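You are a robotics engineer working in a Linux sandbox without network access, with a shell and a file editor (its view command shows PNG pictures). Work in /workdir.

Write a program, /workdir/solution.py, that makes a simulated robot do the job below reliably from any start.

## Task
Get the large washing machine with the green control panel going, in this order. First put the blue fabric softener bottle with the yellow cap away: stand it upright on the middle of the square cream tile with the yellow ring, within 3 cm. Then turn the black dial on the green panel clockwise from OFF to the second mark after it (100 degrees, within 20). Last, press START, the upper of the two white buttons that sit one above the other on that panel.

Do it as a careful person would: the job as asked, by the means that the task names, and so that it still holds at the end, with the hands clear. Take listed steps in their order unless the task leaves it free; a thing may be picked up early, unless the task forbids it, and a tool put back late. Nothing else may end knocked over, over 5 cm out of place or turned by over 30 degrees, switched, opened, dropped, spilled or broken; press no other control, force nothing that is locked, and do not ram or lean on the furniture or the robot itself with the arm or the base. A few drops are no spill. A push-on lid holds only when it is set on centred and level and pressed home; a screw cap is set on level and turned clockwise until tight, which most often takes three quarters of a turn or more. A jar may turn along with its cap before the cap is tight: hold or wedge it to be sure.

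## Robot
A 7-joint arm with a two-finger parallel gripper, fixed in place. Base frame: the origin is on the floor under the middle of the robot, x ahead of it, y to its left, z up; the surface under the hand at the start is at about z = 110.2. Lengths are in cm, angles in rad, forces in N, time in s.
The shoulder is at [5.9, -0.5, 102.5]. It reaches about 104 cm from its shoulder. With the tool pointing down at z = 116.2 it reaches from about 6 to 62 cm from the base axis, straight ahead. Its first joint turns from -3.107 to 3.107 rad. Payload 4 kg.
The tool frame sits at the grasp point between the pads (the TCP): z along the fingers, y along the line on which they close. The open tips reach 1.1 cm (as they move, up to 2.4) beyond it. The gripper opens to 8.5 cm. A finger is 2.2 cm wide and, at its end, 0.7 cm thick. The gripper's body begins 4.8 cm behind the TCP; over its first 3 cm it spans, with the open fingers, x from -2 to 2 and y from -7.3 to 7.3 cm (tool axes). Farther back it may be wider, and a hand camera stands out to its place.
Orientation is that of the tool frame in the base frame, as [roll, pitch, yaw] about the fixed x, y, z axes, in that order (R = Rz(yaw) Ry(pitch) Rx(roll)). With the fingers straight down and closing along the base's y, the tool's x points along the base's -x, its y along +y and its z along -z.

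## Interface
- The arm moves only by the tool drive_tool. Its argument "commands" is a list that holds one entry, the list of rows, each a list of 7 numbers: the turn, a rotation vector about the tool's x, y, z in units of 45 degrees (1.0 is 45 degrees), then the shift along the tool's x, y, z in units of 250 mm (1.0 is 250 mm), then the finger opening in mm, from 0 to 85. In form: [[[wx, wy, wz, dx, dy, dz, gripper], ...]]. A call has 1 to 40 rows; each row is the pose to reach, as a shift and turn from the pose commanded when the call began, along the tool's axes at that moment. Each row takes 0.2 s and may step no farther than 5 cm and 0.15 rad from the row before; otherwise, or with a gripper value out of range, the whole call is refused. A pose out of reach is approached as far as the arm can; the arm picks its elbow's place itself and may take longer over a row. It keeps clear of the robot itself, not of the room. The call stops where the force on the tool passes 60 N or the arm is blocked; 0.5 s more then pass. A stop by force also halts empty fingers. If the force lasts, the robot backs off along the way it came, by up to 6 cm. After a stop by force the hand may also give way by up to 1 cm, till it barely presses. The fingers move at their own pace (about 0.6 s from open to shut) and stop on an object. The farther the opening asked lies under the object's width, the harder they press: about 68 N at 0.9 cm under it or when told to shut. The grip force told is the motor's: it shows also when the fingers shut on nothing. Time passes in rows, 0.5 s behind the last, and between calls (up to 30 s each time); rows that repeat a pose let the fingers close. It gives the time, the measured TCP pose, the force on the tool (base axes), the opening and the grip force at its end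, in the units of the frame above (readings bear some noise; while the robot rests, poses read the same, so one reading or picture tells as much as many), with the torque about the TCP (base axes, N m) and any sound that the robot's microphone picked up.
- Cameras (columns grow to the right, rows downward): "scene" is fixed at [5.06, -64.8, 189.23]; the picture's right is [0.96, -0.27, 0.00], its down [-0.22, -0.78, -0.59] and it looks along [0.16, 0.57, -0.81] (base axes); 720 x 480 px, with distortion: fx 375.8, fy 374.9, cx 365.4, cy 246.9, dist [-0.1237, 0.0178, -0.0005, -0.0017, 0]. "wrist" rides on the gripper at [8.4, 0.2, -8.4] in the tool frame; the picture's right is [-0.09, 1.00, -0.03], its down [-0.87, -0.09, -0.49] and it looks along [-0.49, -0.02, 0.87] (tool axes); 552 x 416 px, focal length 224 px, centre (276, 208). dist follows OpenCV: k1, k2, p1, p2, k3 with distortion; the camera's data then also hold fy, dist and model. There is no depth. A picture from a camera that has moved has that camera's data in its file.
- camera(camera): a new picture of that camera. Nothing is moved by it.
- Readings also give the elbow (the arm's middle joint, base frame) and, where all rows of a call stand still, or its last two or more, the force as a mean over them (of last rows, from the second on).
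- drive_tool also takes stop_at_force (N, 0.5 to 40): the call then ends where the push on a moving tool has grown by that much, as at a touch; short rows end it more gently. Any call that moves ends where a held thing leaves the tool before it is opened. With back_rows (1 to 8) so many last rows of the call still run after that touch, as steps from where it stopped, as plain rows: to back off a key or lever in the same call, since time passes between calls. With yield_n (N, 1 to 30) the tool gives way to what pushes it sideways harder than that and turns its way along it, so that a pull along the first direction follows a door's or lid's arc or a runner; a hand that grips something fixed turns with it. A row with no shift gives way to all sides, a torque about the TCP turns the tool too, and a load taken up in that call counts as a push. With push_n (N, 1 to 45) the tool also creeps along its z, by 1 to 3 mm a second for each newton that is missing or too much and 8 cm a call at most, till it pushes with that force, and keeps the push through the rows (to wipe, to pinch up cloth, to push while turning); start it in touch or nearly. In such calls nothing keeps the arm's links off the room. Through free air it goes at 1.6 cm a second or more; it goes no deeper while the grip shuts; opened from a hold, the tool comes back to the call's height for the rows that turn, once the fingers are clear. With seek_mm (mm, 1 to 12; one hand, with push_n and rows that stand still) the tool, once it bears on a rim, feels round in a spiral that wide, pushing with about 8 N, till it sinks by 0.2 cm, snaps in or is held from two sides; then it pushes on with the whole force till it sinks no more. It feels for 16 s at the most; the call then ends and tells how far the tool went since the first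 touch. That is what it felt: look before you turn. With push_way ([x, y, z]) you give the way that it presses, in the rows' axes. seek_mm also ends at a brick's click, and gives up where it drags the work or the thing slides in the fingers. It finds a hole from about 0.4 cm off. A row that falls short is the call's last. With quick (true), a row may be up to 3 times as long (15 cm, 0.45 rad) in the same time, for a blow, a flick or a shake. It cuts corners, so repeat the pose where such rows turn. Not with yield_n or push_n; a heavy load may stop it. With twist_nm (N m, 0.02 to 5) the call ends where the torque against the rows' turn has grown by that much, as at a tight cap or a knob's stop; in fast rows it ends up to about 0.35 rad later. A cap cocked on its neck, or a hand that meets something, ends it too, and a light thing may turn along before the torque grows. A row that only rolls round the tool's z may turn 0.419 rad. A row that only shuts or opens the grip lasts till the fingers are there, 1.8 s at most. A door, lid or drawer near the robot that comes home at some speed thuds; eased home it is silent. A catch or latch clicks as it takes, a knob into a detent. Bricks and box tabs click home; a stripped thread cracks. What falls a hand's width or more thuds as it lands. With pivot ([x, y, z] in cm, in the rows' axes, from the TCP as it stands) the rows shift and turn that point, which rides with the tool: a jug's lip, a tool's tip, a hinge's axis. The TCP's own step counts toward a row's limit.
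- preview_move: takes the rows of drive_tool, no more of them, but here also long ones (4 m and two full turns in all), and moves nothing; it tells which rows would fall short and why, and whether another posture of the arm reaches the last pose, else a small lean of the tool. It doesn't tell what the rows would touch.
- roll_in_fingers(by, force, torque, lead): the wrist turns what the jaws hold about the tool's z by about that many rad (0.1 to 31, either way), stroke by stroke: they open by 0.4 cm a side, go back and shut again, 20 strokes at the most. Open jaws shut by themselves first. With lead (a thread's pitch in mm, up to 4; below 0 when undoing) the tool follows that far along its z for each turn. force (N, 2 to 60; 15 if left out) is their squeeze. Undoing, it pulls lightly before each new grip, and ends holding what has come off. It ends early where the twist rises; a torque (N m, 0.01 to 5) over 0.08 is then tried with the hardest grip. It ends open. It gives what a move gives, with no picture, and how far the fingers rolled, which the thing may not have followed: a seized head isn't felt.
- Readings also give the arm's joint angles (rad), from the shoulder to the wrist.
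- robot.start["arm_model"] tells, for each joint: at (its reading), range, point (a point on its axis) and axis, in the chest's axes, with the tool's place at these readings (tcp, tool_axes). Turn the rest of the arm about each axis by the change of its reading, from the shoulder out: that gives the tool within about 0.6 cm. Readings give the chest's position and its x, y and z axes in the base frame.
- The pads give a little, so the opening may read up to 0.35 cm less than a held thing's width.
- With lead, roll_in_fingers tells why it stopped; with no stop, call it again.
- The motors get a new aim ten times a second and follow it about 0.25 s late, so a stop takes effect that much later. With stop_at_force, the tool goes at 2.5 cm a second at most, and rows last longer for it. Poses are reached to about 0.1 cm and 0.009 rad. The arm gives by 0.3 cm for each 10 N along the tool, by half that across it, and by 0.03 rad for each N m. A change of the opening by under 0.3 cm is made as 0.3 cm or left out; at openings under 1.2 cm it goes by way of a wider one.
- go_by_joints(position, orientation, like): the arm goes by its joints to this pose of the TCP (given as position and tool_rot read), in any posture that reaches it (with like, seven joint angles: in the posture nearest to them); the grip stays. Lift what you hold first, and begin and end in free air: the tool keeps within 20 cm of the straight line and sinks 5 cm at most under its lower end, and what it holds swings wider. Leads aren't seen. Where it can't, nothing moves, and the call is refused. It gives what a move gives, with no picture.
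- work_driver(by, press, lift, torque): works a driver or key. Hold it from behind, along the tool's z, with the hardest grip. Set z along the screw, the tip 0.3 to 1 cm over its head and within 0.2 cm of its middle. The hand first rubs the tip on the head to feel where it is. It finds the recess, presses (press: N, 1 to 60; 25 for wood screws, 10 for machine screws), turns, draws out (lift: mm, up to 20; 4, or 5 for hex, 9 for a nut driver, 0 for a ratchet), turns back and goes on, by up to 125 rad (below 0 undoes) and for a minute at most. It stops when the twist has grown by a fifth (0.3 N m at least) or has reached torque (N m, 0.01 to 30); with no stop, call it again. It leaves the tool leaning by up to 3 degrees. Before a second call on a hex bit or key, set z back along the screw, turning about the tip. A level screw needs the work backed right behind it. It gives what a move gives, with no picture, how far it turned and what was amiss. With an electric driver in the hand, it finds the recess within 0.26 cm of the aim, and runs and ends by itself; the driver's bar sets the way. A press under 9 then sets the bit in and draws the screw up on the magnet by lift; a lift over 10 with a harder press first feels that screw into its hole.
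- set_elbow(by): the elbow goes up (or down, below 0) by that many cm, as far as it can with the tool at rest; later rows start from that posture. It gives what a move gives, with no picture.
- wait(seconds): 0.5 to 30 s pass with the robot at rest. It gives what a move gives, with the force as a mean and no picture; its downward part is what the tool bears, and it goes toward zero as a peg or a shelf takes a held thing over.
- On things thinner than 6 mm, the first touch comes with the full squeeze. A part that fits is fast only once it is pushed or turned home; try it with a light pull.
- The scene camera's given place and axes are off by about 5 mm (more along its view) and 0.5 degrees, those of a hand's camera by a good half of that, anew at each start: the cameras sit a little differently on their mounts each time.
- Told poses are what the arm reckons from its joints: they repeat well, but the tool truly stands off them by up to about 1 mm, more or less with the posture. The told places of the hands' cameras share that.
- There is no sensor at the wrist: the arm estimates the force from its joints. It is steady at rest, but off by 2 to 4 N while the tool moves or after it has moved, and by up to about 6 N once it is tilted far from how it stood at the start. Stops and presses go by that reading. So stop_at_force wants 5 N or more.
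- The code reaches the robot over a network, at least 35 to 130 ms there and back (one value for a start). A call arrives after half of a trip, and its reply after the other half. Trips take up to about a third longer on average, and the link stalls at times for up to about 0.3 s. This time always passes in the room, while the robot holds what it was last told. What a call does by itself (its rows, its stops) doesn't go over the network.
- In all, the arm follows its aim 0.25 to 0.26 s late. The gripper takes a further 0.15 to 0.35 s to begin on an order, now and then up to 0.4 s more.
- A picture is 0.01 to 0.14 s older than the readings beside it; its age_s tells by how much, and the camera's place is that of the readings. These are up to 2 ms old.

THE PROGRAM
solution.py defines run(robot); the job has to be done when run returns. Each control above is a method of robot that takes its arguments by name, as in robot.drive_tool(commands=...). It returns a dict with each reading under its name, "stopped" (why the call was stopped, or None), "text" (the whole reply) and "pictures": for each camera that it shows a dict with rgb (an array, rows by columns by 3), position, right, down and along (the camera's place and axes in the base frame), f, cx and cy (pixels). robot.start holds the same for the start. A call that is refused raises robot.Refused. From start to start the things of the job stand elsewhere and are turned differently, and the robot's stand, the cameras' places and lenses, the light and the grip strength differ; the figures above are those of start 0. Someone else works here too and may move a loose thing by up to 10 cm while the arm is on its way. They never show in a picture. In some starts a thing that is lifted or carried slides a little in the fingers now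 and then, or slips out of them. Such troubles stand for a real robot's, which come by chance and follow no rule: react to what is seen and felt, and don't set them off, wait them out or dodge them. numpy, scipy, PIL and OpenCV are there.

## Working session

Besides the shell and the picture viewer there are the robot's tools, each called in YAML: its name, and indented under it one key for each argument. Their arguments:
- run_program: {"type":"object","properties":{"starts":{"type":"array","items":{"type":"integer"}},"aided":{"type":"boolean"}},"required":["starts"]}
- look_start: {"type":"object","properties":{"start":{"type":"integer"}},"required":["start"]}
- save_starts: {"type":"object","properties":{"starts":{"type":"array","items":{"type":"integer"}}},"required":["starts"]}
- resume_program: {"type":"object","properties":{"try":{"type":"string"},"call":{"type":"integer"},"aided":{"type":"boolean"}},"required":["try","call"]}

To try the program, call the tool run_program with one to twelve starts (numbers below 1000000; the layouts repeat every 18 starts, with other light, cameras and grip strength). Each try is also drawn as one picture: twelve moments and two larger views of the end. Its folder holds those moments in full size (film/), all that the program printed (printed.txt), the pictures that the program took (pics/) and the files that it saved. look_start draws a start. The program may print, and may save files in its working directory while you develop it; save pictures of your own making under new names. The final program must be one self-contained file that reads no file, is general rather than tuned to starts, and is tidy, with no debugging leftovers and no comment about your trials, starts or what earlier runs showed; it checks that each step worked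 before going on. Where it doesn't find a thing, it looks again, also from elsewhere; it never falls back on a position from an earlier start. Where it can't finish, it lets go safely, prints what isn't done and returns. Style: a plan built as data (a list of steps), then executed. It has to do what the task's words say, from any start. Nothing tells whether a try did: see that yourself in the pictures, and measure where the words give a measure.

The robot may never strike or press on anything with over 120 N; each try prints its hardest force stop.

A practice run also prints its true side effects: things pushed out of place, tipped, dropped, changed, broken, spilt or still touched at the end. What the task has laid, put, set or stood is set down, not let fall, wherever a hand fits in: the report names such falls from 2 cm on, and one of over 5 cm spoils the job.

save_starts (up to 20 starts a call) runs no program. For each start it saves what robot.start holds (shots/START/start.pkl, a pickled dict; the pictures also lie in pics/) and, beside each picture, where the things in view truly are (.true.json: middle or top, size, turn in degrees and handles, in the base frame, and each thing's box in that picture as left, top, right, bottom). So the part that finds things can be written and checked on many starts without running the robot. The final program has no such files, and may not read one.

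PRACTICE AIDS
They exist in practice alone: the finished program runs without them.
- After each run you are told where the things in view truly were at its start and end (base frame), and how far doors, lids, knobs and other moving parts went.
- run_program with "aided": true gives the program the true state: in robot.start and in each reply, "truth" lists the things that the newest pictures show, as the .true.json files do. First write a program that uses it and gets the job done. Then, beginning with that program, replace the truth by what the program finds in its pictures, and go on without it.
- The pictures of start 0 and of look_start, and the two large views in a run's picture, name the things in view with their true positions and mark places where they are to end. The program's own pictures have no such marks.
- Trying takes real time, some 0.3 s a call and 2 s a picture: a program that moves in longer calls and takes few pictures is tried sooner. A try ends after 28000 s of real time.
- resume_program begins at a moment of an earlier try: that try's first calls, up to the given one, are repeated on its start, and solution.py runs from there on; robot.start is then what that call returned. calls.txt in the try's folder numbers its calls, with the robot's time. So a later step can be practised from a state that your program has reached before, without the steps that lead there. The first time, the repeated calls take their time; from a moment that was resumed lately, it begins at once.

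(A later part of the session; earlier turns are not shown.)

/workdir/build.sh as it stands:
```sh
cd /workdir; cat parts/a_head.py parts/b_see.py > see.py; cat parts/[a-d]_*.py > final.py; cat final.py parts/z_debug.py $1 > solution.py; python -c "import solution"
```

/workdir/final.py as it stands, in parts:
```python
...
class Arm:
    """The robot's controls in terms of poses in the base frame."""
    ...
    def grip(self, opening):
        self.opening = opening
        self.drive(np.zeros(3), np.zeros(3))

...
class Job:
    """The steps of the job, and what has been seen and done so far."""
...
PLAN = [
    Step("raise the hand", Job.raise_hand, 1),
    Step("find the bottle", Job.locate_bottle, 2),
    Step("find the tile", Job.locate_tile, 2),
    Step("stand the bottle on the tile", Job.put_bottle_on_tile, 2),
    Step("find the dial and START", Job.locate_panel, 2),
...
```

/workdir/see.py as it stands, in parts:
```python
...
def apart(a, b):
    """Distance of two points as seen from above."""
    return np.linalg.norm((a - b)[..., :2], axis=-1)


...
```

run_program:
  starts: [203,230,231,232,233,234,235,236,237,238,239,240]
  aided: false

```text
start 203: the program ran to its end; ended at 114 s after 89 calls; force stops 0; side effects: none; picture: runs/028_start203/film.png
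truly, at the start (base frame, cm): fabric softener middle [65.8, 0.3, 124.3], turned -111.0 degrees; glazed wall tile middle [71.3, -27.7, 111.6], turned -175.0 degrees; large washer cycle dial middle [93.2, 20.2, 120.2], turned to 0.0 degrees (shut 0.0, open 250.0); large washer start button middle [93.4, -12.8, 120.8], slid to -0.0 (shut 0.0, open 0.3); large washer lid middle [61.0, -4.9, 110.7], turned to -0.0 degrees (shut 0.0, open 100.0); lid middle [65.8, 0.3, 136.0], turned -111.0 degrees; enamel dish middle [78.0, 13.1, 113.0], turned 143.0 degrees
truly, at the end (base frame, cm): fabric softener middle [71.8, -28.0, 125.2], turned -134.0 degrees; glazed wall tile middle [71.3, -27.7, 111.6], turned -175.0 degrees; large washer cycle dial middle [93.2, 20.2, 120.2], turned to 98.7 degrees (shut 0.0, open 250.0); large washer start button middle [93.4, -12.8, 120.8], slid to -0.0 (shut 0.0, open 0.3); large washer extra rinse button middle [91.3, -12.8, 115.1], slid to -0.0 (shut 0.0, open 0.3); lid middle [71.8, -28.0, 136.9], turned -134.0 degrees; large washer lid middle [61.0, -4.9, 110.7], turned to -0.0 degrees (shut 0.0, open 100.0); large washer temperature button middle [92.1, 7.2, 115.6], slid to -0.0 (shut 0.0, open 0.3); enamel dish middle [78.0, 13.1, 113.0], turned 143.0 degrees; hanging rag middle [95.3, -12.2, 157.0], its own corners [[99.5, -12.6, 142.4], [91.0, -9.9, 141.8], [89.8, -11.2, 142.8], [99.1, -13.2, 141.8]], 8% lying open
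truly, parts that move: large washer cycle dial turns from 0 (shut) to 250 (open) degrees: 0 at the start, 0 to 98.7 on the way, 98.7 at the end; large washer start button slides from 0 (shut) to 3 (open) mm: -0 at the start, -0 to 3 on the way, -0 at the end; large washer lid turns from 0 (shut) to 100 (open) degrees: -0 at the start, -0 to -0 on the way, -0 at the end; large washer temperature button slides from 0 (shut) to 3 (open) mm: -0 at the start, -0 to -0 on the way, -0 at the end; large washer extra rinse button slides from 0 (shut) to 3 (open) mm: -0 at the start, -0 to -0 on the way, -0 at the end; black cabinet right door turns from 0 (shut) to 80 (open) degrees: 0 at the start, 0 to 0 on the way, 0 at the end
Done: the bottle is on the tile, the dial is set and the machine is running.

start 230: the program ran to its end; ended at 108 s after 86 calls; force stops 0; side effects: none; picture: runs/028_start230/film.png
truly, at the start (base frame, cm): fabric softener middle [76.9, -4.4, 123.0], turned -90.0 degrees; glazed wall tile middle [71.9, -26.9, 110.3], turned -159.0 degrees; large washer cycle dial middle [93.9, 23.1, 118.8], turned to 0.0 degrees (shut 0.0, open 250.0); large washer start button middle [96.2, -9.8, 119.5], slid to -0.0 (shut 0.0, open 0.3); large washer lid middle [63.4, -3.9, 109.3], turned to -0.0 degrees (shut 0.0, open 100.0); enamel dish middle [69.0, 14.9, 111.6], turned 132.0 degrees
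truly, at the end (base frame, cm): fabric softener middle [72.0, -27.1, 123.9], turned -109.0 degrees; glazed wall tile middle [71.8, -26.9, 110.3], turned -159.0 degrees; large washer cycle dial middle [93.9, 23.1, 118.8], turned to 98.8 degrees (shut 0.0, open 250.0); large washer start button middle [96.2, -9.8, 119.5], slid to -0.0 (shut 0.0, open 0.3); large washer extra rinse button middle [94.1, -9.9, 113.8], slid to -0.0 (shut 0.0, open 0.3); lid middle [72.0, -27.1, 135.6], turned -109.0 degrees; large washer lid middle [63.4, -3.9, 109.3], turned to -0.0 degrees (shut 0.0, open 100.0); large washer temperature button middle [93.6, 10.1, 114.3], slid to -0.0 (shut 0.0, open 0.3); enamel dish middle [69.0, 14.9, 111.6], turned 132.0 degrees; hanging rag middle [98.1, -9.1, 155.7], its own corners [[102.3, -9.3, 141.1], [93.6, -7.0, 140.4], [92.5, -8.5, 141.5], [101.9, -9.9, 140.5]], 8% lying open
truly, parts that move: large washer cycle dial turns from 0 (shut) to 250 (open) degrees: 0 at the start, 0 to 98.8 on the way, 98.8 at the end; large washer start button slides from 0 (shut) to 3 (open) mm: -0 at the start, -0 to 3 on the way, -0 at the end; large washer lid turns from 0 (shut) to 100 (open) degrees: -0 at the start, -0 to -0 on the way, -0 at the end; large washer extra rinse button slides from 0 (shut) to 3 (open) mm: -0 at the start, -0 to -0 on the way, -0 at the end; large washer temperature button slides from 0 (shut) to 3 (open) mm: -0 at the start, -0 to -0 on the way, -0 at the end; black cabinet right door turns from 0 (shut) to 80 (open) degrees: 0 at the start, 0 to 0 on the way, 0 at the end
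Done: the bottle is on the tile, the dial is set and the machine is running.

start 231: the program ran to its end; ended at 108 s after 85 calls; force stops 0; side effects: none; picture: runs/028_start231/film.png
truly, at the start (base frame, cm): fabric softener middle [79.3, -24.3, 122.6], turned -79.0 degrees; glazed wall tile middle [57.3, -33.2, 109.9], turned 157.0 degrees; large washer cycle dial middle [94.5, 13.6, 118.5], turned to 0.0 degrees (shut 0.0, open 250.0); large washer lid middle [61.3, -10.1, 109.0], turned to -0.0 degrees (shut 0.0, open 100.0); enamel dish middle [66.2, 4.1, 111.3], turned -143.0 degrees
truly, at the end (base frame, cm): fabric softener middle [57.2, -33.2, 123.5], turned -94.0 degrees; glazed wall tile middle [57.3, -33.2, 109.9], turned 157.0 degrees; large washer cycle dial middle [94.5, 13.6, 118.5], turned to 98.6 degrees (shut 0.0, open 250.0); large washer start button middle [93.4, -19.4, 119.1], slid to -0.0 (shut 0.0, open 0.3); large washer extra rinse button middle [91.3, -19.3, 113.5], slid to -0.0 (shut 0.0, open 0.3); large washer lid middle [61.3, -10.1, 109.0], turned to -0.0 degrees (shut 0.0, open 100.0); large washer temperature button middle [92.9, 0.7, 113.9], slid to -0.0 (shut 0.0, open 0.3); enamel dish middle [66.2, 4.1, 111.3], turned -143.0 degrees; lid middle [57.2, -33.2, 135.2], turned -94.0 degrees; hanging rag middle [95.3, -18.9, 155.3], its own corners [[99.5, -19.5, 140.7], [91.1, -16.3, 140.1], [89.9, -17.7, 141.1], [99.0, -20.0, 140.1]], 8% lying open; clothespin jaw middle [87.9, -17.1, 168.8], turned to -0.0 degrees (shut 0.0, open 14.0)
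truly, parts that move: large washer cycle dial turns from 0 (shut) to 250 (open) degrees: 0 at the start, 0 to 98.7 on the way, 98.6 at the end; large washer lid turns from 0 (shut) to 100 (open) degrees: -0 at the start, -0 to -0 on the way, -0 at the end; clothespin jaw turns from 0 (shut) to 14 (open) degrees: -0 at the start, -0 to -0 on the way, -0 at the end; clothespin jaw turns from 0 (shut) to 14 (open) degrees: -0 at the start, -0 to -0 on the way, -0 at the end; large washer start button slides from 0 (shut) to 3 (open) mm: -0 at the start, -0 to 3 on the way, -0 at the end; large washer temperature button slides from 0 (shut) to 3 (open) mm: -0 at the start, -0 to -0 on the way, -0 at the end; large washer extra rinse button slides from 0 (shut) to 3 (open) mm: -0 at the start, -0 to -0 on the way, -0 at the end; black cabinet right door turns from 0 (shut) to 80 (open) degrees: 0 at the start, 0 to 0 on the way, 0 at the end
Done: the bottle is on the tile, the dial is set and the machine is running.

start 232: the program ran to its end; ended at 123 s after 94 calls; force stops 0; side effects: none; picture: runs/028_start232/film.png
truly, at the start (base frame, cm): fabric softener middle [85.0, -5.9, 123.4], turned -81.0 degrees; glazed wall tile middle [48.4, -28.1, 110.7], turned 179.0 degrees; large washer cycle dial middle [95.5, 17.4, 119.3], turned to 0.0 degrees (shut 0.0, open 250.0); large washer start button middle [94.4, -15.6, 119.9], slid to -0.0 (shut 0.0, open 0.3); enamel dish middle [47.8, 15.5, 112.1], turned 135.0 degrees; large washer lid middle [62.4, -6.3, 109.8], turned to -0.0 degrees (shut 0.0, open 100.0)
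truly, at the end (base frame, cm): fabric softener middle [48.4, -28.0, 124.3], turned -111.0 degrees; glazed wall tile middle [48.4, -28.0, 110.7], turned 179.0 degrees; large washer cycle dial middle [95.5, 17.4, 119.3], turned to 98.7 degrees (shut 0.0, open 250.0); large washer start button middle [94.4, -15.6, 119.9], slid to -0.0 (shut 0.0, open 0.3); large washer extra rinse button middle [92.4, -15.4, 114.3], slid to -0.0 (shut 0.0, open 0.3); large washer lid middle [62.4, -6.3, 109.8], turned to -0.0 degrees (shut 0.0, open 100.0); large washer temperature button middle [93.9, 4.5, 114.8], slid to -0.0 (shut 0.0, open 0.3); hanging rag middle [96.4, -15.0, 156.1], its own corners [[100.6, -15.6, 141.5], [92.1, -12.5, 140.9], [91.0, -13.8, 141.9], [100.1, -16.2, 140.9]], 8% lying open; lid middle [48.4, -28.0, 136.0], turned -110.0 degrees; clothespin jaw middle [88.9, -13.2, 169.6], turned to -0.0 degrees (shut 0.0, open 14.0); enamel dish middle [47.8, 15.5, 112.1], turned 135.0 degrees
truly, parts that move: large washer cycle dial turns from 0 (shut) to 250 (open) degrees: 0 at the start, 0 to 98.8 on the way, 98.7 at the end; large washer start button slides from 0 (shut) to 3 (open) mm: -0 at the start, -0 to 3 on the way, -0 at the end; large washer lid turns from 0 (shut) to 100 (open) degrees: -0 at the start, -0 to -0 on the way, -0 at the end; clothespin jaw turns from 0 (shut) to 14 (open) degrees: -0 at the start, -0 to -0 on the way, -0 at the end; clothespin jaw turns from 0 (shut) to 14 (open) degrees: -0 at the start, -0 to -0 on the way, -0 at the end; large washer extra rinse button slides from 0 (shut) to 3 (open) mm: -0 at the start, -0 to -0 on the way, -0 at the end; large washer temperature button slides from 0 (shut) to 3 (open) mm: -0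 at the start, -0 to -0 on the way, -0 at the end; clothespin jaw turns from 0 (shut) to 14 (open) degrees: -0 at the start, -0 to -0 on the way, -0 at the end
Done: the bottle is on the tile, the dial is set and the machine is running.

start 233: the program ran to its end; ended at 110 s after 89 calls; force stops 0; side effects: none; picture: runs/028_start233/film.png
truly, at the start (base frame, cm): fabric softener middle [47.9, -42.1, 123.6], turned -121.0 degrees; glazed wall tile middle [18.9, -52.1, 110.9], turned 135.0 degrees; large washer cycle dial middle [86.2, -45.6, 119.4], turned to 0.0 degrees (shut 0.0, open 250.0); large washer start button middle [65.1, -71.1, 120.1], slid to -0.0 (shut 0.0, open 0.3); enamel dish middle [52.2, -17.9, 112.2], turned 169.0 degrees; black cabinet right door middle [83.8, -2.4, 111.1], turned to 0.0 degrees (shut 0.0, open 80.0)
truly, at the end (base frame, cm): fabric softener middle [19.1, -52.1, 124.5], turned -152.0 degrees; glazed wall tile middle [18.9, -52.1, 110.9], turned 135.0 degrees; large washer cycle dial middle [86.2, -45.6, 119.4], turned to 100.5 degrees (shut 0.0, open 250.0); large washer start button middle [65.1, -71.1, 120.1], slid to -0.0 (shut 0.0, open 0.3); large washer extra rinse button middle [63.6, -69.7, 114.4], slid to -0.0 (shut 0.0, open 0.3); large washer lid middle [45.4, -44.2, 110.0], turned to -0.0 degrees (shut 0.0, open 100.0); large washer temperature button middle [77.0, -54.9, 114.9], slid to -0.0 (shut 0.0, open 0.3); hanging rag middle [67.0, -71.9, 156.3], its own corners [[69.9, -74.9, 141.7], [65.2, -67.3, 141.1], [63.4, -67.6, 142.1], [69.2, -75.0, 141.1]], 8% lying open; lid middle [19.1, -52.1, 136.2], turned -152.0 degrees
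truly, parts that move: large washer cycle dial turns from 0 (shut) to 250 (open) degrees: 0 at the start, 0 to 100.8 on the way, 100.5 at the end; large washer start button slides from 0 (shut) to 3 (open) mm: -0 at the start, -0 to 3 on the way, -0 at the end; black cabinet right door turns from 0 (shut) to 80 (open) degrees: 0 at the start, 0 to 0 on the way, 0 at the end; large washer lid turns from 0 (shut) to 100 (open) degrees: -0 at the start, -0 to -0 on the way, -0 at the end; large washer temperature button slides from 0 (shut) to 3 (open) mm: -0 at the start, -0 to -0 on the way, -0 at the end; large washer extra rinse button slides from 0 (shut) to 3 (open) mm: -0 at the start, -0 to -0 on the way, -0 at the end
Done: the bottle is on the tile, the dial is set and the machine is running.

start 234: the program ran to its end; ended at 126 s after 90 calls; force stops 0; side effects: none; picture: runs/028_start234/film.png
truly, at the start (base frame, cm): fabric softener middle [70.7, -16.8, 123.4], turned -110.0 degrees; glazed wall tile middle [46.8, -33.9, 110.7], turned 155.0 degrees; large washer cycle dial middle [96.3, 10.4, 119.2], turned to 0.0 degrees (shut 0.0, open 250.0); large washer start button middle [94.2, -22.5, 119.9], slid to -0.0 (shut 0.0, open 0.3); enamel dish middle [46.9, 4.0, 112.0], turned 167.0 degrees; large washer lid middle [62.5, -12.4, 109.8], turned to -0.0 degrees (shut 0.0, open 100.0); lid middle [70.7, -16.8, 135.1], turned -110.0 degrees
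truly, at the end (base frame, cm): fabric softener middle [46.8, -33.7, 124.3], turned -135.0 degrees; glazed wall tile middle [46.8, -33.9, 110.7], turned 155.0 degrees; large washer cycle dial middle [96.3, 10.4, 119.2], turned to 100.9 degrees (shut 0.0, open 250.0); large washer start button middle [94.2, -22.5, 119.9], slid to -0.0 (shut 0.0, open 0.3); large washer extra rinse button middle [92.2, -22.3, 114.2], slid to -0.0 (shut 0.0, open 0.3); large washer lid middle [62.5, -12.4, 109.8], turned to -0.0 degrees (shut 0.0, open 100.0); large washer temperature button middle [94.3, -2.5, 114.7], slid to -0.0 (shut 0.0, open 0.3); hanging rag middle [96.2, -22.1, 156.1], its own corners [[100.4, -22.8, 141.5], [92.1, -19.4, 140.8], [90.8, -20.7, 141.9], [99.9, -23.3, 140.9]], 8% lying open; lid middle [46.8, -33.7, 136.0], turned -135.0 degrees; enamel dish middle [46.9, 4.0, 112.0], turned 167.0 degrees
truly, parts that move: large washer cycle dial turns from 0 (shut) to 250 (open) degrees: 0 at the start, 0 to 101.1 on the way, 100.9 at the end; large washer start button slides from 0 (shut) to 3 (open) mm: -0 at the start, -0 to 3 on the way, -0 at the end; large washer lid turns from 0 (shut) to 100 (open) degrees: -0 at the start, -0 to -0 on the way, -0 at the end; clothespin jaw turns from 0 (shut) to 14 (open) degrees: -0 at the start, -0 to -0 on the way, -0 at the end; clothespin jaw turns from 0 (shut) to 14 (open) degrees: -0 at the start, -0 to -0 on the way, -0 at the end; large washer extra rinse button slides from 0 (shut) to 3 (open) mm: -0 at the start, -0 to -0 on the way, -0 at the end; large washer temperature button slides from 0 (shut) to 3 (open) mm: -0 at the start, -0 to -0 on the way, -0 at the end; clothespin jaw turns from 0 (shut) to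 14 (open) degrees: -0 at the start, -0 to -0 on the way, -0 at the end
Done: the bottle is on the tile, the dial is set and the machine is running.

start 235: the program ran to its end; ended at 115 s after 90 calls; force stops 0; side effects: none; picture: runs/028_start235/film.png
truly, at the start (base frame, cm): fabric softener middle [76.7, 5.7, 124.5], turned -92.0 degrees; glazed wall tile middle [70.6, -18.5, 111.8], turned -162.0 degrees; large washer cycle dial middle [92.5, 25.8, 120.3], turned to 0.0 degrees (shut 0.0, open 250.0); large washer start button middle [96.7, -7.0, 121.0], slid to -0.0 (shut 0.0, open 0.3); large washer lid middle [63.6, -2.9, 110.8], turned to -0.0 degrees (shut 0.0, open 100.0); enamel dish middle [63.5, 17.8, 113.1], turned 132.0 degrees; lid middle [76.7, 5.7, 136.2], turned -92.0 degrees
truly, at the end (base frame, cm): fabric softener middle [70.9, -18.2, 125.4], turned -112.0 degrees; glazed wall tile middle [70.6, -18.5, 111.8], turned -162.0 degrees; large washer cycle dial middle [92.5, 25.8, 120.3], turned to 99.9 degrees (shut 0.0, open 250.0); large washer start button middle [96.7, -7.0, 121.0], slid to -0.0 (shut 0.0, open 0.3); large washer extra rinse button middle [94.6, -7.2, 115.3], slid to -0.0 (shut 0.0, open 0.3); large washer temperature button middle [93.0, 12.8, 115.8], slid to -0.0 (shut 0.0, open 0.3); lid middle [70.9, -18.2, 137.1], turned -112.0 degrees; large washer lid middle [63.6, -2.9, 110.8], turned to -0.0 degrees (shut 0.0, open 100.0); enamel dish middle [63.5, 17.8, 113.1], turned 132.0 degrees; hanging rag middle [98.5, -6.2, 157.2], its own corners [[102.8, -6.1, 142.6], [93.9, -4.3, 141.9], [93.0, -5.8, 143.0], [102.4, -6.7, 142.0]], 8% lying open
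truly, parts that move: large washer cycle dial turns from 0 (shut) to 250 (open) degrees: 0 at the start, 0 to 100 on the way, 99.9 at the end; large washer start button slides from 0 (shut) to 3 (open) mm: -0 at the start, -0 to 3 on the way, -0 at the end; large washer lid turns from 0 (shut) to 100 (open) degrees: -0 at the start, -0 to -0 on the way, -0 at the end; clothespin jaw turns from 0 (shut) to 14 (open) degrees: -0 at the start, -0 to -0 on the way, -0 at the end; clothespin jaw turns from 0 (shut) to 14 (open) degrees: -0 at the start, -0 to -0 on the way, -0 at the end; large washer extra rinse button slides from 0 (shut) to 3 (open) mm: -0 at the start, -0 to -0 on the way, -0 at the end; large washer temperature button slides from 0 (shut) to 3 (open) mm: -0 at the start, -0 to -0 on the way, -0 at the end; black cabinet right door turns from 0 (shut) to 80 (open) degrees: 11.3 at the start, 11.3 to 11.3 on the way, 11.3 at the end
Done: the bottle is on the tile, the dial is set and the machine is running.

start 236: the program ran to its end; ended at 120 s after 98 calls; force stops 0; side effects: none; picture: runs/028_start236/film.png
truly, at the start (base frame, cm): fabric softener middle [65.6, 38.3, 123.1], turned -58.0 degrees; glazed wall tile middle [72.8, 26.2, 110.4], turned -139.0 degrees; large washer cycle dial middle [54.9, 76.7, 118.9], turned to 0.0 degrees (shut 0.0, open 250.0); large washer start button middle [78.1, 53.3, 119.6], slid to -0.0 (shut 0.0, open 0.3); large washer lid middle [49.4, 36.3, 109.5], turned to -0.0 degrees (shut 0.0, open 100.0); lid middle [65.6, 38.3, 134.8], turned -58.0 degrees
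truly, at the end (base frame, cm): fabric softener middle [72.4, 26.7, 124.0], turned -68.0 degrees; glazed wall tile middle [72.8, 26.2, 110.4], turned -139.0 degrees; large washer cycle dial middle [54.9, 76.7, 118.9], turned to 98.5 degrees (shut 0.0, open 250.0); large washer start button middle [78.1, 53.3, 119.6], slid to -0.0 (shut 0.0, open 0.3); large washer extra rinse button middle [76.6, 51.9, 113.9], slid to -0.0 (shut 0.0, open 0.3); lid middle [72.4, 26.7, 135.7], turned -67.0 degrees; large washer lid middle [49.4, 36.3, 109.5], turned to -0.0 degrees (shut 0.0, open 100.0); large washer temperature button middle [63.2, 66.7, 114.4], slid to -0.0 (shut 0.0, open 0.3); enamel dish middle [44.9, 59.9, 111.7], turned -134.0 degrees; hanging rag middle [79.1, 55.1, 155.8], its own corners [[82.4, 57.7, 141.2], [74.4, 53.7, 140.5], [74.5, 51.9, 141.6], [82.5, 57.0, 140.6]], 8% lying open
truly, parts that move: large washer cycle dial turns from 0 (shut) to 250 (open) degrees: 0 at the start, 0 to 98.5 on the way, 98.5 at the end; large washer start button slides from 0 (shut) to 3 (open) mm: -0 at the start, -0 to 3 on the way, -0 at the end; large washer lid turns from 0 (shut) to 100 (open) degrees: -0 at the start, -0 to -0 on the way, -0 at the end; large washer extra rinse button slides from 0 (shut) to 3 (open) mm: -0 at the start, -0 to -0 on the way, -0 at the end; large washer temperature button slides from 0 (shut) to 3 (open) mm: -0 at the start, -0 to -0 on the way, -0 at the end; black cabinet right door turns from 0 (shut) to 80 (open) degrees: 0 at the start, 0 to 0 on the way, 0 at the end
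Done: the bottle is on the tile, the dial is set and the machine is running.

start 237: the program ran to its end; ended at 115 s after 92 calls; force stops 0; side effects: none; picture: runs/028_start237/film.png
truly, at the start (base frame, cm): fabric softener middle [59.1, -57.8, 122.9], turned -152.0 degrees; glazed wall tile middle [20.2, -60.3, 110.2], turned 143.0 degrees; large washer cycle dial middle [80.0, -51.9, 118.8], turned to 0.0 degrees (shut 0.0, open 250.0); large washer start button middle [57.1, -75.6, 119.4], slid to -0.0 (shut 0.0, open 0.3); black cabinet right door middle [81.0, -8.6, 110.4], turned to 0.0 degrees (shut 0.0, open 80.0)
truly, at the end (base frame, cm): fabric softener middle [20.7, -60.0, 123.8], turned 179.0 degrees; glazed wall tile middle [20.2, -60.3, 110.2], turned 143.0 degrees; large washer cycle dial middle [80.0, -51.9, 118.8], turned to 99.5 degrees (shut 0.0, open 250.0); large washer start button middle [57.1, -75.6, 119.4], slid to -0.0 (shut 0.0, open 0.3); large washer extra rinse button middle [55.7, -74.2, 113.7], slid to -0.0 (shut 0.0, open 0.3); large washer lid middle [39.5, -47.3, 109.3], turned to -0.0 degrees (shut 0.0, open 100.0); large washer temperature button middle [70.2, -60.4, 114.2], slid to -0.0 (shut 0.0, open 0.3); lid middle [20.7, -60.0, 135.5], turned 179.0 degrees; enamel dish middle [54.0, -37.1, 111.6], turned 166.0 degrees; hanging rag middle [58.9, -76.6, 155.6], its own corners [[61.6, -79.8, 141.0], [57.4, -71.8, 140.4], [55.7, -72.0, 141.4], [60.9, -79.9, 140.4]], 8% lying open
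truly, parts that move: large washer cycle dial turns from 0 (shut) to 250 (open) degrees: 0 at the start, 0 to 99.5 on the way, 99.5 at the end; large washer start button slides from 0 (shut) to 3 (open) mm: -0 at the start, -0 to 3 on the way, -0 at the end; black cabinet right door turns from 0 (shut) to 80 (open) degrees: 0 at the start, 0 to 0 on the way, 0 at the end; large washer lid turns from 0 (shut) to 100 (open) degrees: -0 at the start, -0 to -0 on the way, -0 at the end; large washer extra rinse button slides from 0 (shut) to 3 (open) mm: -0 at the start, -0 to -0 on the way, -0 at the end; large washer temperature button slides from 0 (shut) to 3 (open) mm: -0 at the start, -0 to -0 on the way, -0 at the end
Done: the bottle is on the tile, the dial is set and the machine is running.

start 238: the program ran to its end; ended at 116 s after 93 calls; force stops 0; side effects: none; picture: runs/028_start238/film.png
truly, at the start (base frame, cm): fabric softener middle [57.5, 53.6, 124.2], turned -35.0 degrees; glazed wall tile middle [56.9, 14.3, 111.5], turned -121.0 degrees; large washer cycle dial middle [53.9, 78.0, 120.0], turned to 0.0 degrees (shut 0.0, open 250.0); large washer start button middle [76.8, 54.1, 120.7], slid to -0.0 (shut 0.0, open 0.3)
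truly, at the end (base frame, cm): fabric softener middle [56.6, 14.3, 125.1], turned -68.0 degrees; glazed wall tile middle [56.9, 14.3, 111.5], turned -121.0 degrees; large washer cycle dial middle [53.9, 78.0, 120.0], turned to 99.2 degrees (shut 0.0, open 250.0); large washer start button middle [76.8, 54.1, 120.7], slid to -0.0 (shut 0.0, open 0.3); large washer extra rinse button middle [75.2, 52.8, 115.0], slid to -0.0 (shut 0.0, open 0.3); large washer lid middle [47.8, 37.7, 110.6], turned to -0.0 degrees (shut 0.0, open 100.0); large washer temperature button middle [62.0, 67.8, 115.5], slid to -0.0 (shut 0.0, open 0.3); lid middle [56.6, 14.3, 136.8], turned -62.0 degrees; enamel dish middle [34.2, 49.8, 112.8], turned -121.0 degrees; hanging rag middle [77.8, 55.9, 156.9], its own corners [[81.1, 58.5, 142.3], [73.0, 54.6, 141.7], [73.1, 52.9, 142.7], [81.1, 57.8, 141.7]], 8% lying open
truly, parts that move: large washer cycle dial turns from 0 (shut) to 250 (open) degrees: 0 at the start, 0 to 99.2 on the way, 99.2 at the end; large washer start button slides from 0 (shut) to 3 (open) mm: -0 at the start, -0 to 3 on the way, -0 at the end; large washer lid turns from 0 (shut) to 100 (open) degrees: -0 at the start, -0 to -0 on the way, -0 at the end; clothespin jaw turns from 0 (shut) to 14 (open) degrees: -0 at the start, -0 to -0 on the way, -0 at the end; clothespin jaw turns from 0 (shut) to 14 (open) degrees: -0 at the start, -0 to -0 on the way, -0 at the end; large washer temperature button slides from 0 (shut) to 3 (open) mm: -0 at the start, -0 to -0 on the way, -0 at the end; large washer extra rinse button slides from 0 (shut) to 3 (open) mm: -0 at the start, -0 to -0 on the way, -0 at the end; black cabinet right door turns from 0 (shut) to 80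 (open) degrees: 9.1 at the start, 9.1 to 9.1 on the way, 9.1 at the end
Done: the bottle is on the tile, the dial is set and the machine is running.

start 239: the program ran to its end; ended at 106 s after 90 calls; force stops 0; side effects: none; picture: runs/028_start239/film.png
truly, at the start (base frame, cm): fabric softener middle [65.8, 0.3, 124.3], turned -111.0 degrees; glazed wall tile middle [71.3, -27.7, 111.6], turned -175.0 degrees; large washer cycle dial middle [93.2, 20.2, 120.2], turned to 0.0 degrees (shut 0.0, open 250.0); large washer start button middle [93.4, -12.8, 120.8], slid to -0.0 (shut 0.0, open 0.3); large washer lid middle [61.0, -4.9, 110.7], turned to -0.0 degrees (shut 0.0, open 100.0); lid middle [65.8, 0.3, 136.0], turned -111.0 degrees; enamel dish middle [78.0, 13.1, 113.0], turned 143.0 degrees
truly, at the end (base frame, cm): fabric softener middle [71.1, -27.8, 125.2], turned -136.0 degrees; glazed wall tile middle [71.3, -27.6, 111.6], turned -175.0 degrees; large washer cycle dial middle [93.2, 20.2, 120.2], turned to 101.1 degrees (shut 0.0, open 250.0); large washer start button middle [93.4, -12.8, 120.8], slid to -0.0 (shut 0.0, open 0.3); large washer extra rinse button middle [91.3, -12.8, 115.1], slid to -0.0 (shut 0.0, open 0.3); lid middle [71.1, -27.8, 136.9], turned -134.0 degrees; large washer lid middle [61.0, -4.9, 110.7], turned to -0.0 degrees (shut 0.0, open 100.0); large washer temperature button middle [92.1, 7.2, 115.6], slid to -0.0 (shut 0.0, open 0.3); enamel dish middle [78.0, 13.1, 113.0], turned 143.0 degrees; hanging rag middle [95.3, -12.2, 157.0], its own corners [[99.5, -12.6, 142.4], [91.0, -9.9, 141.8], [89.8, -11.2, 142.8], [99.1, -13.2, 141.8]], 8% lying open
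truly, parts that move: large washer cycle dial turns from 0 (shut) to 250 (open) degrees: 0 at the start, 0 to 101.2 on the way, 101.1 at the end; large washer start button slides from 0 (shut) to 3 (open) mm: -0 at the start, -0 to 3 on the way, -0 at the end; large washer lid turns from 0 (shut) to 100 (open) degrees: -0 at the start, -0 to -0 on the way, -0 at the end; large washer temperature button slides from 0 (shut) to 3 (open) mm: -0 at the start, -0 to -0 on the way, -0 at the end; large washer extra rinse button slides from 0 (shut) to 3 (open) mm: -0 at the start, -0 to -0 on the way, -0 at the end; black cabinet right door turns from 0 (shut) to 80 (open) degrees: 0 at the start, 0 to 0 on the way, 0 at the end
Done: the bottle is on the tile, the dial is set and the machine is running.

start 240: the program ran to its end; ended at 109 s after 86 calls; force stops 0; side effects: none; picture: runs/028_start240/film.png
truly, at the start (base frame, cm): fabric softener middle [55.5, -10.6, 122.6], turned -103.0 degrees; glazed wall tile middle [65.1, -30.8, 109.9], turned 167.0 degrees; large washer cycle dial middle [95.3, 9.4, 118.5], turned to 0.0 degrees (shut 0.0, open 250.0); large washer start button middle [93.5, -23.6, 119.1], slid to -0.0 (shut 0.0, open 0.3); large washer lid middle [61.6, -13.7, 109.0], turned to -0.0 degrees (shut 0.0, open 100.0); lid middle [55.5, -10.6, 134.3], turned -103.0 degrees; enamel dish middle [65.0, 8.3, 111.3], turned 177.0 degrees
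truly, at the end (base frame, cm): fabric softener middle [65.0, -30.6, 123.5], turned -119.0 degrees; glazed wall tile middle [65.0, -30.7, 109.9], turned 167.0 degrees; large washer cycle dial middle [95.3, 9.4, 118.5], turned to 98.9 degrees (shut 0.0, open 250.0); large washer start button middle [93.5, -23.6, 119.1], slid to -0.0 (shut 0.0, open 0.3); large washer extra rinse button middle [91.4, -23.4, 113.5], slid to -0.0 (shut 0.0, open 0.3); large washer temperature button middle [93.4, -3.5, 114.0], slid to -0.0 (shut 0.0, open 0.3); lid middle [65.0, -30.6, 135.2], turned -119.0 degrees; large washer lid middle [61.6, -13.7, 109.0], turned to -0.0 degrees (shut 0.0, open 100.0); enamel dish middle [65.0, 8.3, 111.3], turned 177.0 degrees; hanging rag middle [95.4, -23.1, 155.4], its own corners [[99.6, -23.8, 140.7], [91.2, -20.5, 140.1], [90.0, -21.8, 141.1], [99.1, -24.3, 140.1]], 8% lying open
truly, parts that move: large washer cycle dial turns from 0 (shut) to 250 (open) degrees: 0 at the start, 0 to 98.9 on the way, 98.9 at the end; large washer start button slides from 0 (shut) to 3 (open) mm: -0 at the start, -0 to 3 on the way, -0 at the end; large washer lid turns from 0 (shut) to 100 (open) degrees: -0 at the start, -0 to -0 on the way, -0 at the end; large washer extra rinse button slides from 0 (shut) to 3 (open) mm: -0 at the start, -0 to -0 on the way, -0 at the end; large washer temperature button slides from 0 (shut) to 3 (open) mm: -0 at the start, -0 to -0 on the way, -0 at the end; clothespin jaw turns from 0 (shut) to 14 (open) degrees: -0 at the start, -0 to -0 on the way, -0 at the end; clothespin jaw turns from 0 (shut) to 14 (open) degrees: -0 at the start, -0 to -0 on the way, -0 at the end; clothespin jaw turns from 0 (shut) to 14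 (open) degrees: -0 at the start, -0 to -0 on the way, -0 at the end
Done: the bottle is on the tile, the dial is set and the machine is running.
```

```bash
cd /workdir && cat > chk.py <<'EOF'
import sys, glob, re, numpy as np
from PIL import Image, ImageDraw
dirs=[d for p in sys.argv[2:] for d in sorted(glob.glob(p))]
tiles=[]
for d in dirs:
    f=sorted(glob.glob(d+'/pics/*_wrist.png'))[-1]
    im=Image.open(f).convert('RGB').crop((200,120,440,270)); ImageDraw.Draw(im).text((3,3),d.split('start')[1],fill=(255,0,0)); tiles.append(im)
    try: t=open(d+'/log.txt').read()
    except OSError: continue
    print(d[5:], 'grasps',len(re.findall(r'grip<grasp_bottle',t)),'presses',len(re.findall(r'press<press_start',t)),'dialgrips',len(re.findall(r'grip<grip_dial',t)),'edge',len(re.findall('leave_tile',t)),'disp',re.findall(r'display_changed -> (\w)',t),'ptr',re.findall(r'read_pointer -> (\S+)',t),'carrystops',len(re.findall(r'head_for<carry.*stopped',t)),'minheld',min(map(float,re.findall(r'cap_in_hand -> (\S+)',t))), 'thud' if 'thud' in t else '')
cols=6; rows=-(-len(tiles)//cols); M=Image.new('RGB',(240*cols,150*rows))
for i,im in enumerate(tiles): M.paste(im,(240*(i%cols),150*(i//cols)))
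M.save(sys.argv[1])
EOF
python chk.py m28.png 'runs/026*' 'runs/028*'
```

```text
026_start200 grasps 1 presses 1 dialgrips 1 edge 0 disp ['T'] ptr ['1.728'] carrystops 0 minheld 0.593 
026_start201 grasps 2 presses 1 dialgrips 1 edge 0 disp ['T'] ptr ['1.676'] carrystops 1 minheld -2.252 
026_start202 grasps 1 presses 1 dialgrips 1 edge 0 disp ['T'] ptr ['1.518'] carrystops 0 minheld 1.129 
026_start203 grasps 16 presses 0 dialgrips 0 edge 0 disp [] ptr [] carrystops 0 minheld 0.766 
026_start204 grasps 1 presses 1 dialgrips 1 edge 0 disp ['T'] ptr ['1.623'] carrystops 0 minheld 1.193 
026_start205 grasps 1 presses 1 dialgrips 1 edge 0 disp ['T'] ptr ['None'] carrystops 0 minheld 0.99 
026_start206 grasps 2 presses 1 dialgrips 1 edge 0 disp ['T'] ptr ['1.676'] carrystops 0 minheld -2.079 
026_start207 grasps 1 presses 1 dialgrips 1 edge 0 disp ['T'] ptr ['1.623'] carrystops 0 minheld 0.938 
026_start208 grasps 1 presses 1 dialgrips 1 edge 0 disp ['T'] ptr ['1.571'] carrystops 0 minheld 0.817 
026_start209 grasps 1 presses 1 dialgrips 1 edge 0 disp ['T'] ptr ['1.728'] carrystops 0 minheld 0.854 
026_start210 grasps 1 presses 1 dialgrips 1 edge 0 disp ['T'] ptr ['1.780'] carrystops 0 minheld 0.687 
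026_start211 grasps 2 presses 1 dialgrips 1 edge 0 disp ['T'] ptr ['1.676'] carrystops 0 minheld -1.447 
028_start203 grasps 1 presses 1 dialgrips 1 edge 0 disp ['T'] ptr ['1.571'] carrystops 0 minheld 1.003 
028_start230 grasps 1 presses 1 dialgrips 1 edge 0 disp ['T'] ptr ['1.571'] carrystops 0 minheld 0.914 
028_start231 grasps 1 presses 1 dialgrips 1 edge 0 disp ['T'] ptr ['1.676'] carrystops 0 minheld 0.541 
028_start232 grasps 1 presses 1 dialgrips 1 edge 0 disp ['T'] ptr ['1.571'] carrystops 0 minheld 0.626 
028_start233 grasps 1 presses 1 dialgrips 1 edge 0 disp ['T'] ptr ['1.833'] carrystops 0 minheld 0.733 
028_start234 grasps 1 presses 1 dialgrips 1 edge 0 disp ['T'] ptr ['1.780'] carrystops 0 minheld 0.957 
028_start235 grasps 1 presses 1 dialgrips 1 edge 0 disp ['T'] ptr ['1.728'] carrystops 0 minheld 0.727 
028_start236 grasps 2 presses 1 dialgrips 1 edge 0 disp ['T'] ptr ['1.623'] carrystops 0 minheld -2.111 
028_start237 grasps 1 presses 1 dialgrips 1 edge 0 disp ['T'] ptr ['1.728'] carrystops 0 minheld 0.367 
028_start238 grasps 1 presses 1 dialgrips 1 edge 0 disp ['T'] ptr ['1.676'] carrystops 0 minheld 0.462 
028_start239 grasps 1 presses 1 dialgrips 1 edge 0 disp ['T'] ptr ['1.623'] carrystops 0 minheld 0.642 
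028_start240 grasps 1 presses 1 dialgrips 1 edge 0 disp ['T'] ptr ['1.728'] carrystops 0 minheld 0.991 
```

View /workdir/m28.png

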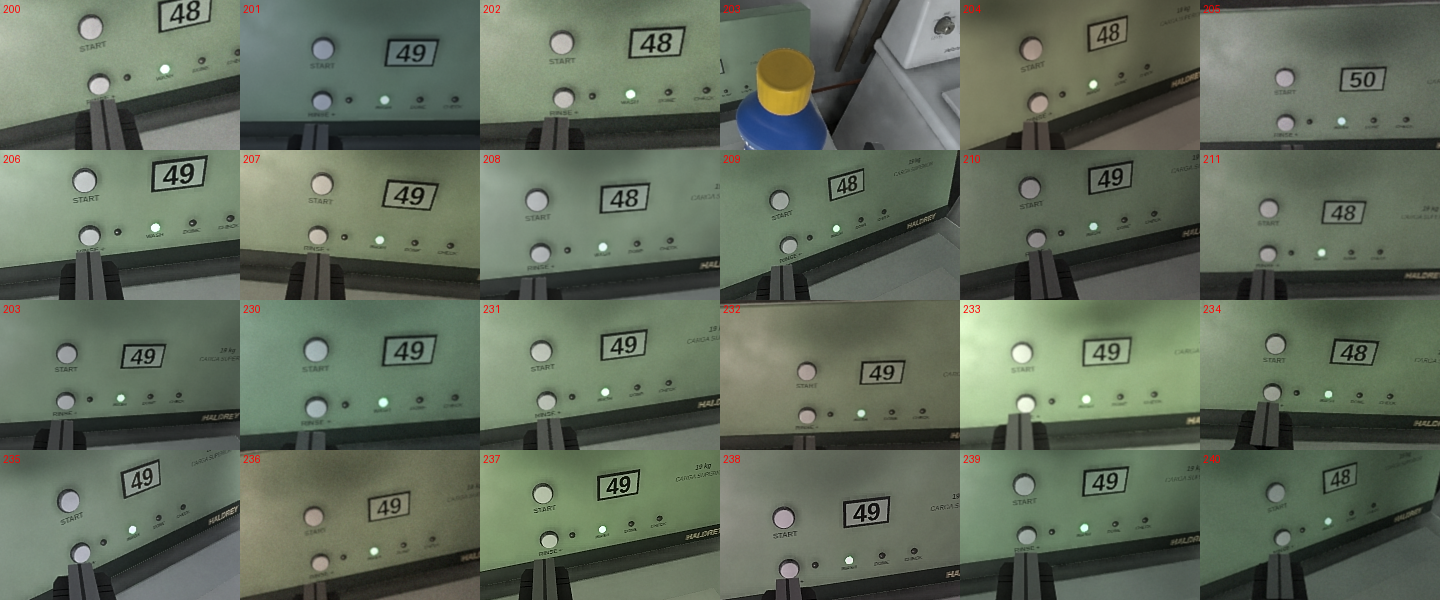

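```bash
cd /workdir && cat parts/h_slide.py; cat > parts/h_edge.py <<'EOF'


def _hook(L):
    import os, time
    rng = np.random.default_rng(int(time.time() * 1e3) % 100000 + os.getpid())
    at = rng.uniform(2.5, 10.0)
    old_put, old_head = Job.put_bottle_on_tile, Arm.head_for
    state = {}
    def head(arm, position, axes, step=3.5, **options):
        job = state.get('job')
        if job and 'done' not in state and options.get('stop_at_force') == 7 and apart(position, job.tile) < at:
            state['done'] = 1
            f = max((apart(arm.position, job.tile) - at) / apart(arm.position, position), 0.01)
            mid = arm.position + f * (position - arm.position)
            old_head(arm, mid, arm.axes, step)
            arm.grip(arm.width + 0.5); arm.grip(0.0)
            print('loosened at', round(float(apart(arm.position, job.tile)), 1))
            return False
        return old_head(arm, position, axes, step, **options)
    def put(job):
        state['job'] = job
        return old_put(job)
    Arm.head_for = head
    PLAN[3] = PLAN[3]._replace(action=put)
    del PLAN[4:]
EOF
sh build.sh parts/h_edge.py
```

```text
def _hook(L):
    def exp(self):
        arm = self.arm
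        pitch = self.grasp_bottle()
        taken = self.cap_in_hand(arm.look())
        z0 = arm.position[2]
        def rep(tag):
            r = arm.reading; held = self.cap_in_hand(arm.look())
            L('REP', tag, r['clock'], 'dz', round(arm.position[2] - z0, 2), 'F', r['ft_force'], 'M', r['moment'], r['width'], r['finger_force'], 'slid', None if held is None else held - taken, 'way', round(apart(self.tile, arm.position), 1), r.get('heard'), r['stopped'])
        rep('grip')
        arm.shift(LIFT * UP, step=0.4); rep('lift')
        for _ in range(20):
            way = apart(self.tile, arm.position)
            if way < 0.5 or not self.holds_cap(): break
            arm.shift((self.tile - arm.position) * [1, 1, 0] / np.ceil(way / 3), step=0.5, stop_at_force=7); rep('leg')
        self.set_down(); rep('down'); self.let_go()
    PLAN[3:] = [Step('exp', exp, 1)]
LIFT = 4.6
```

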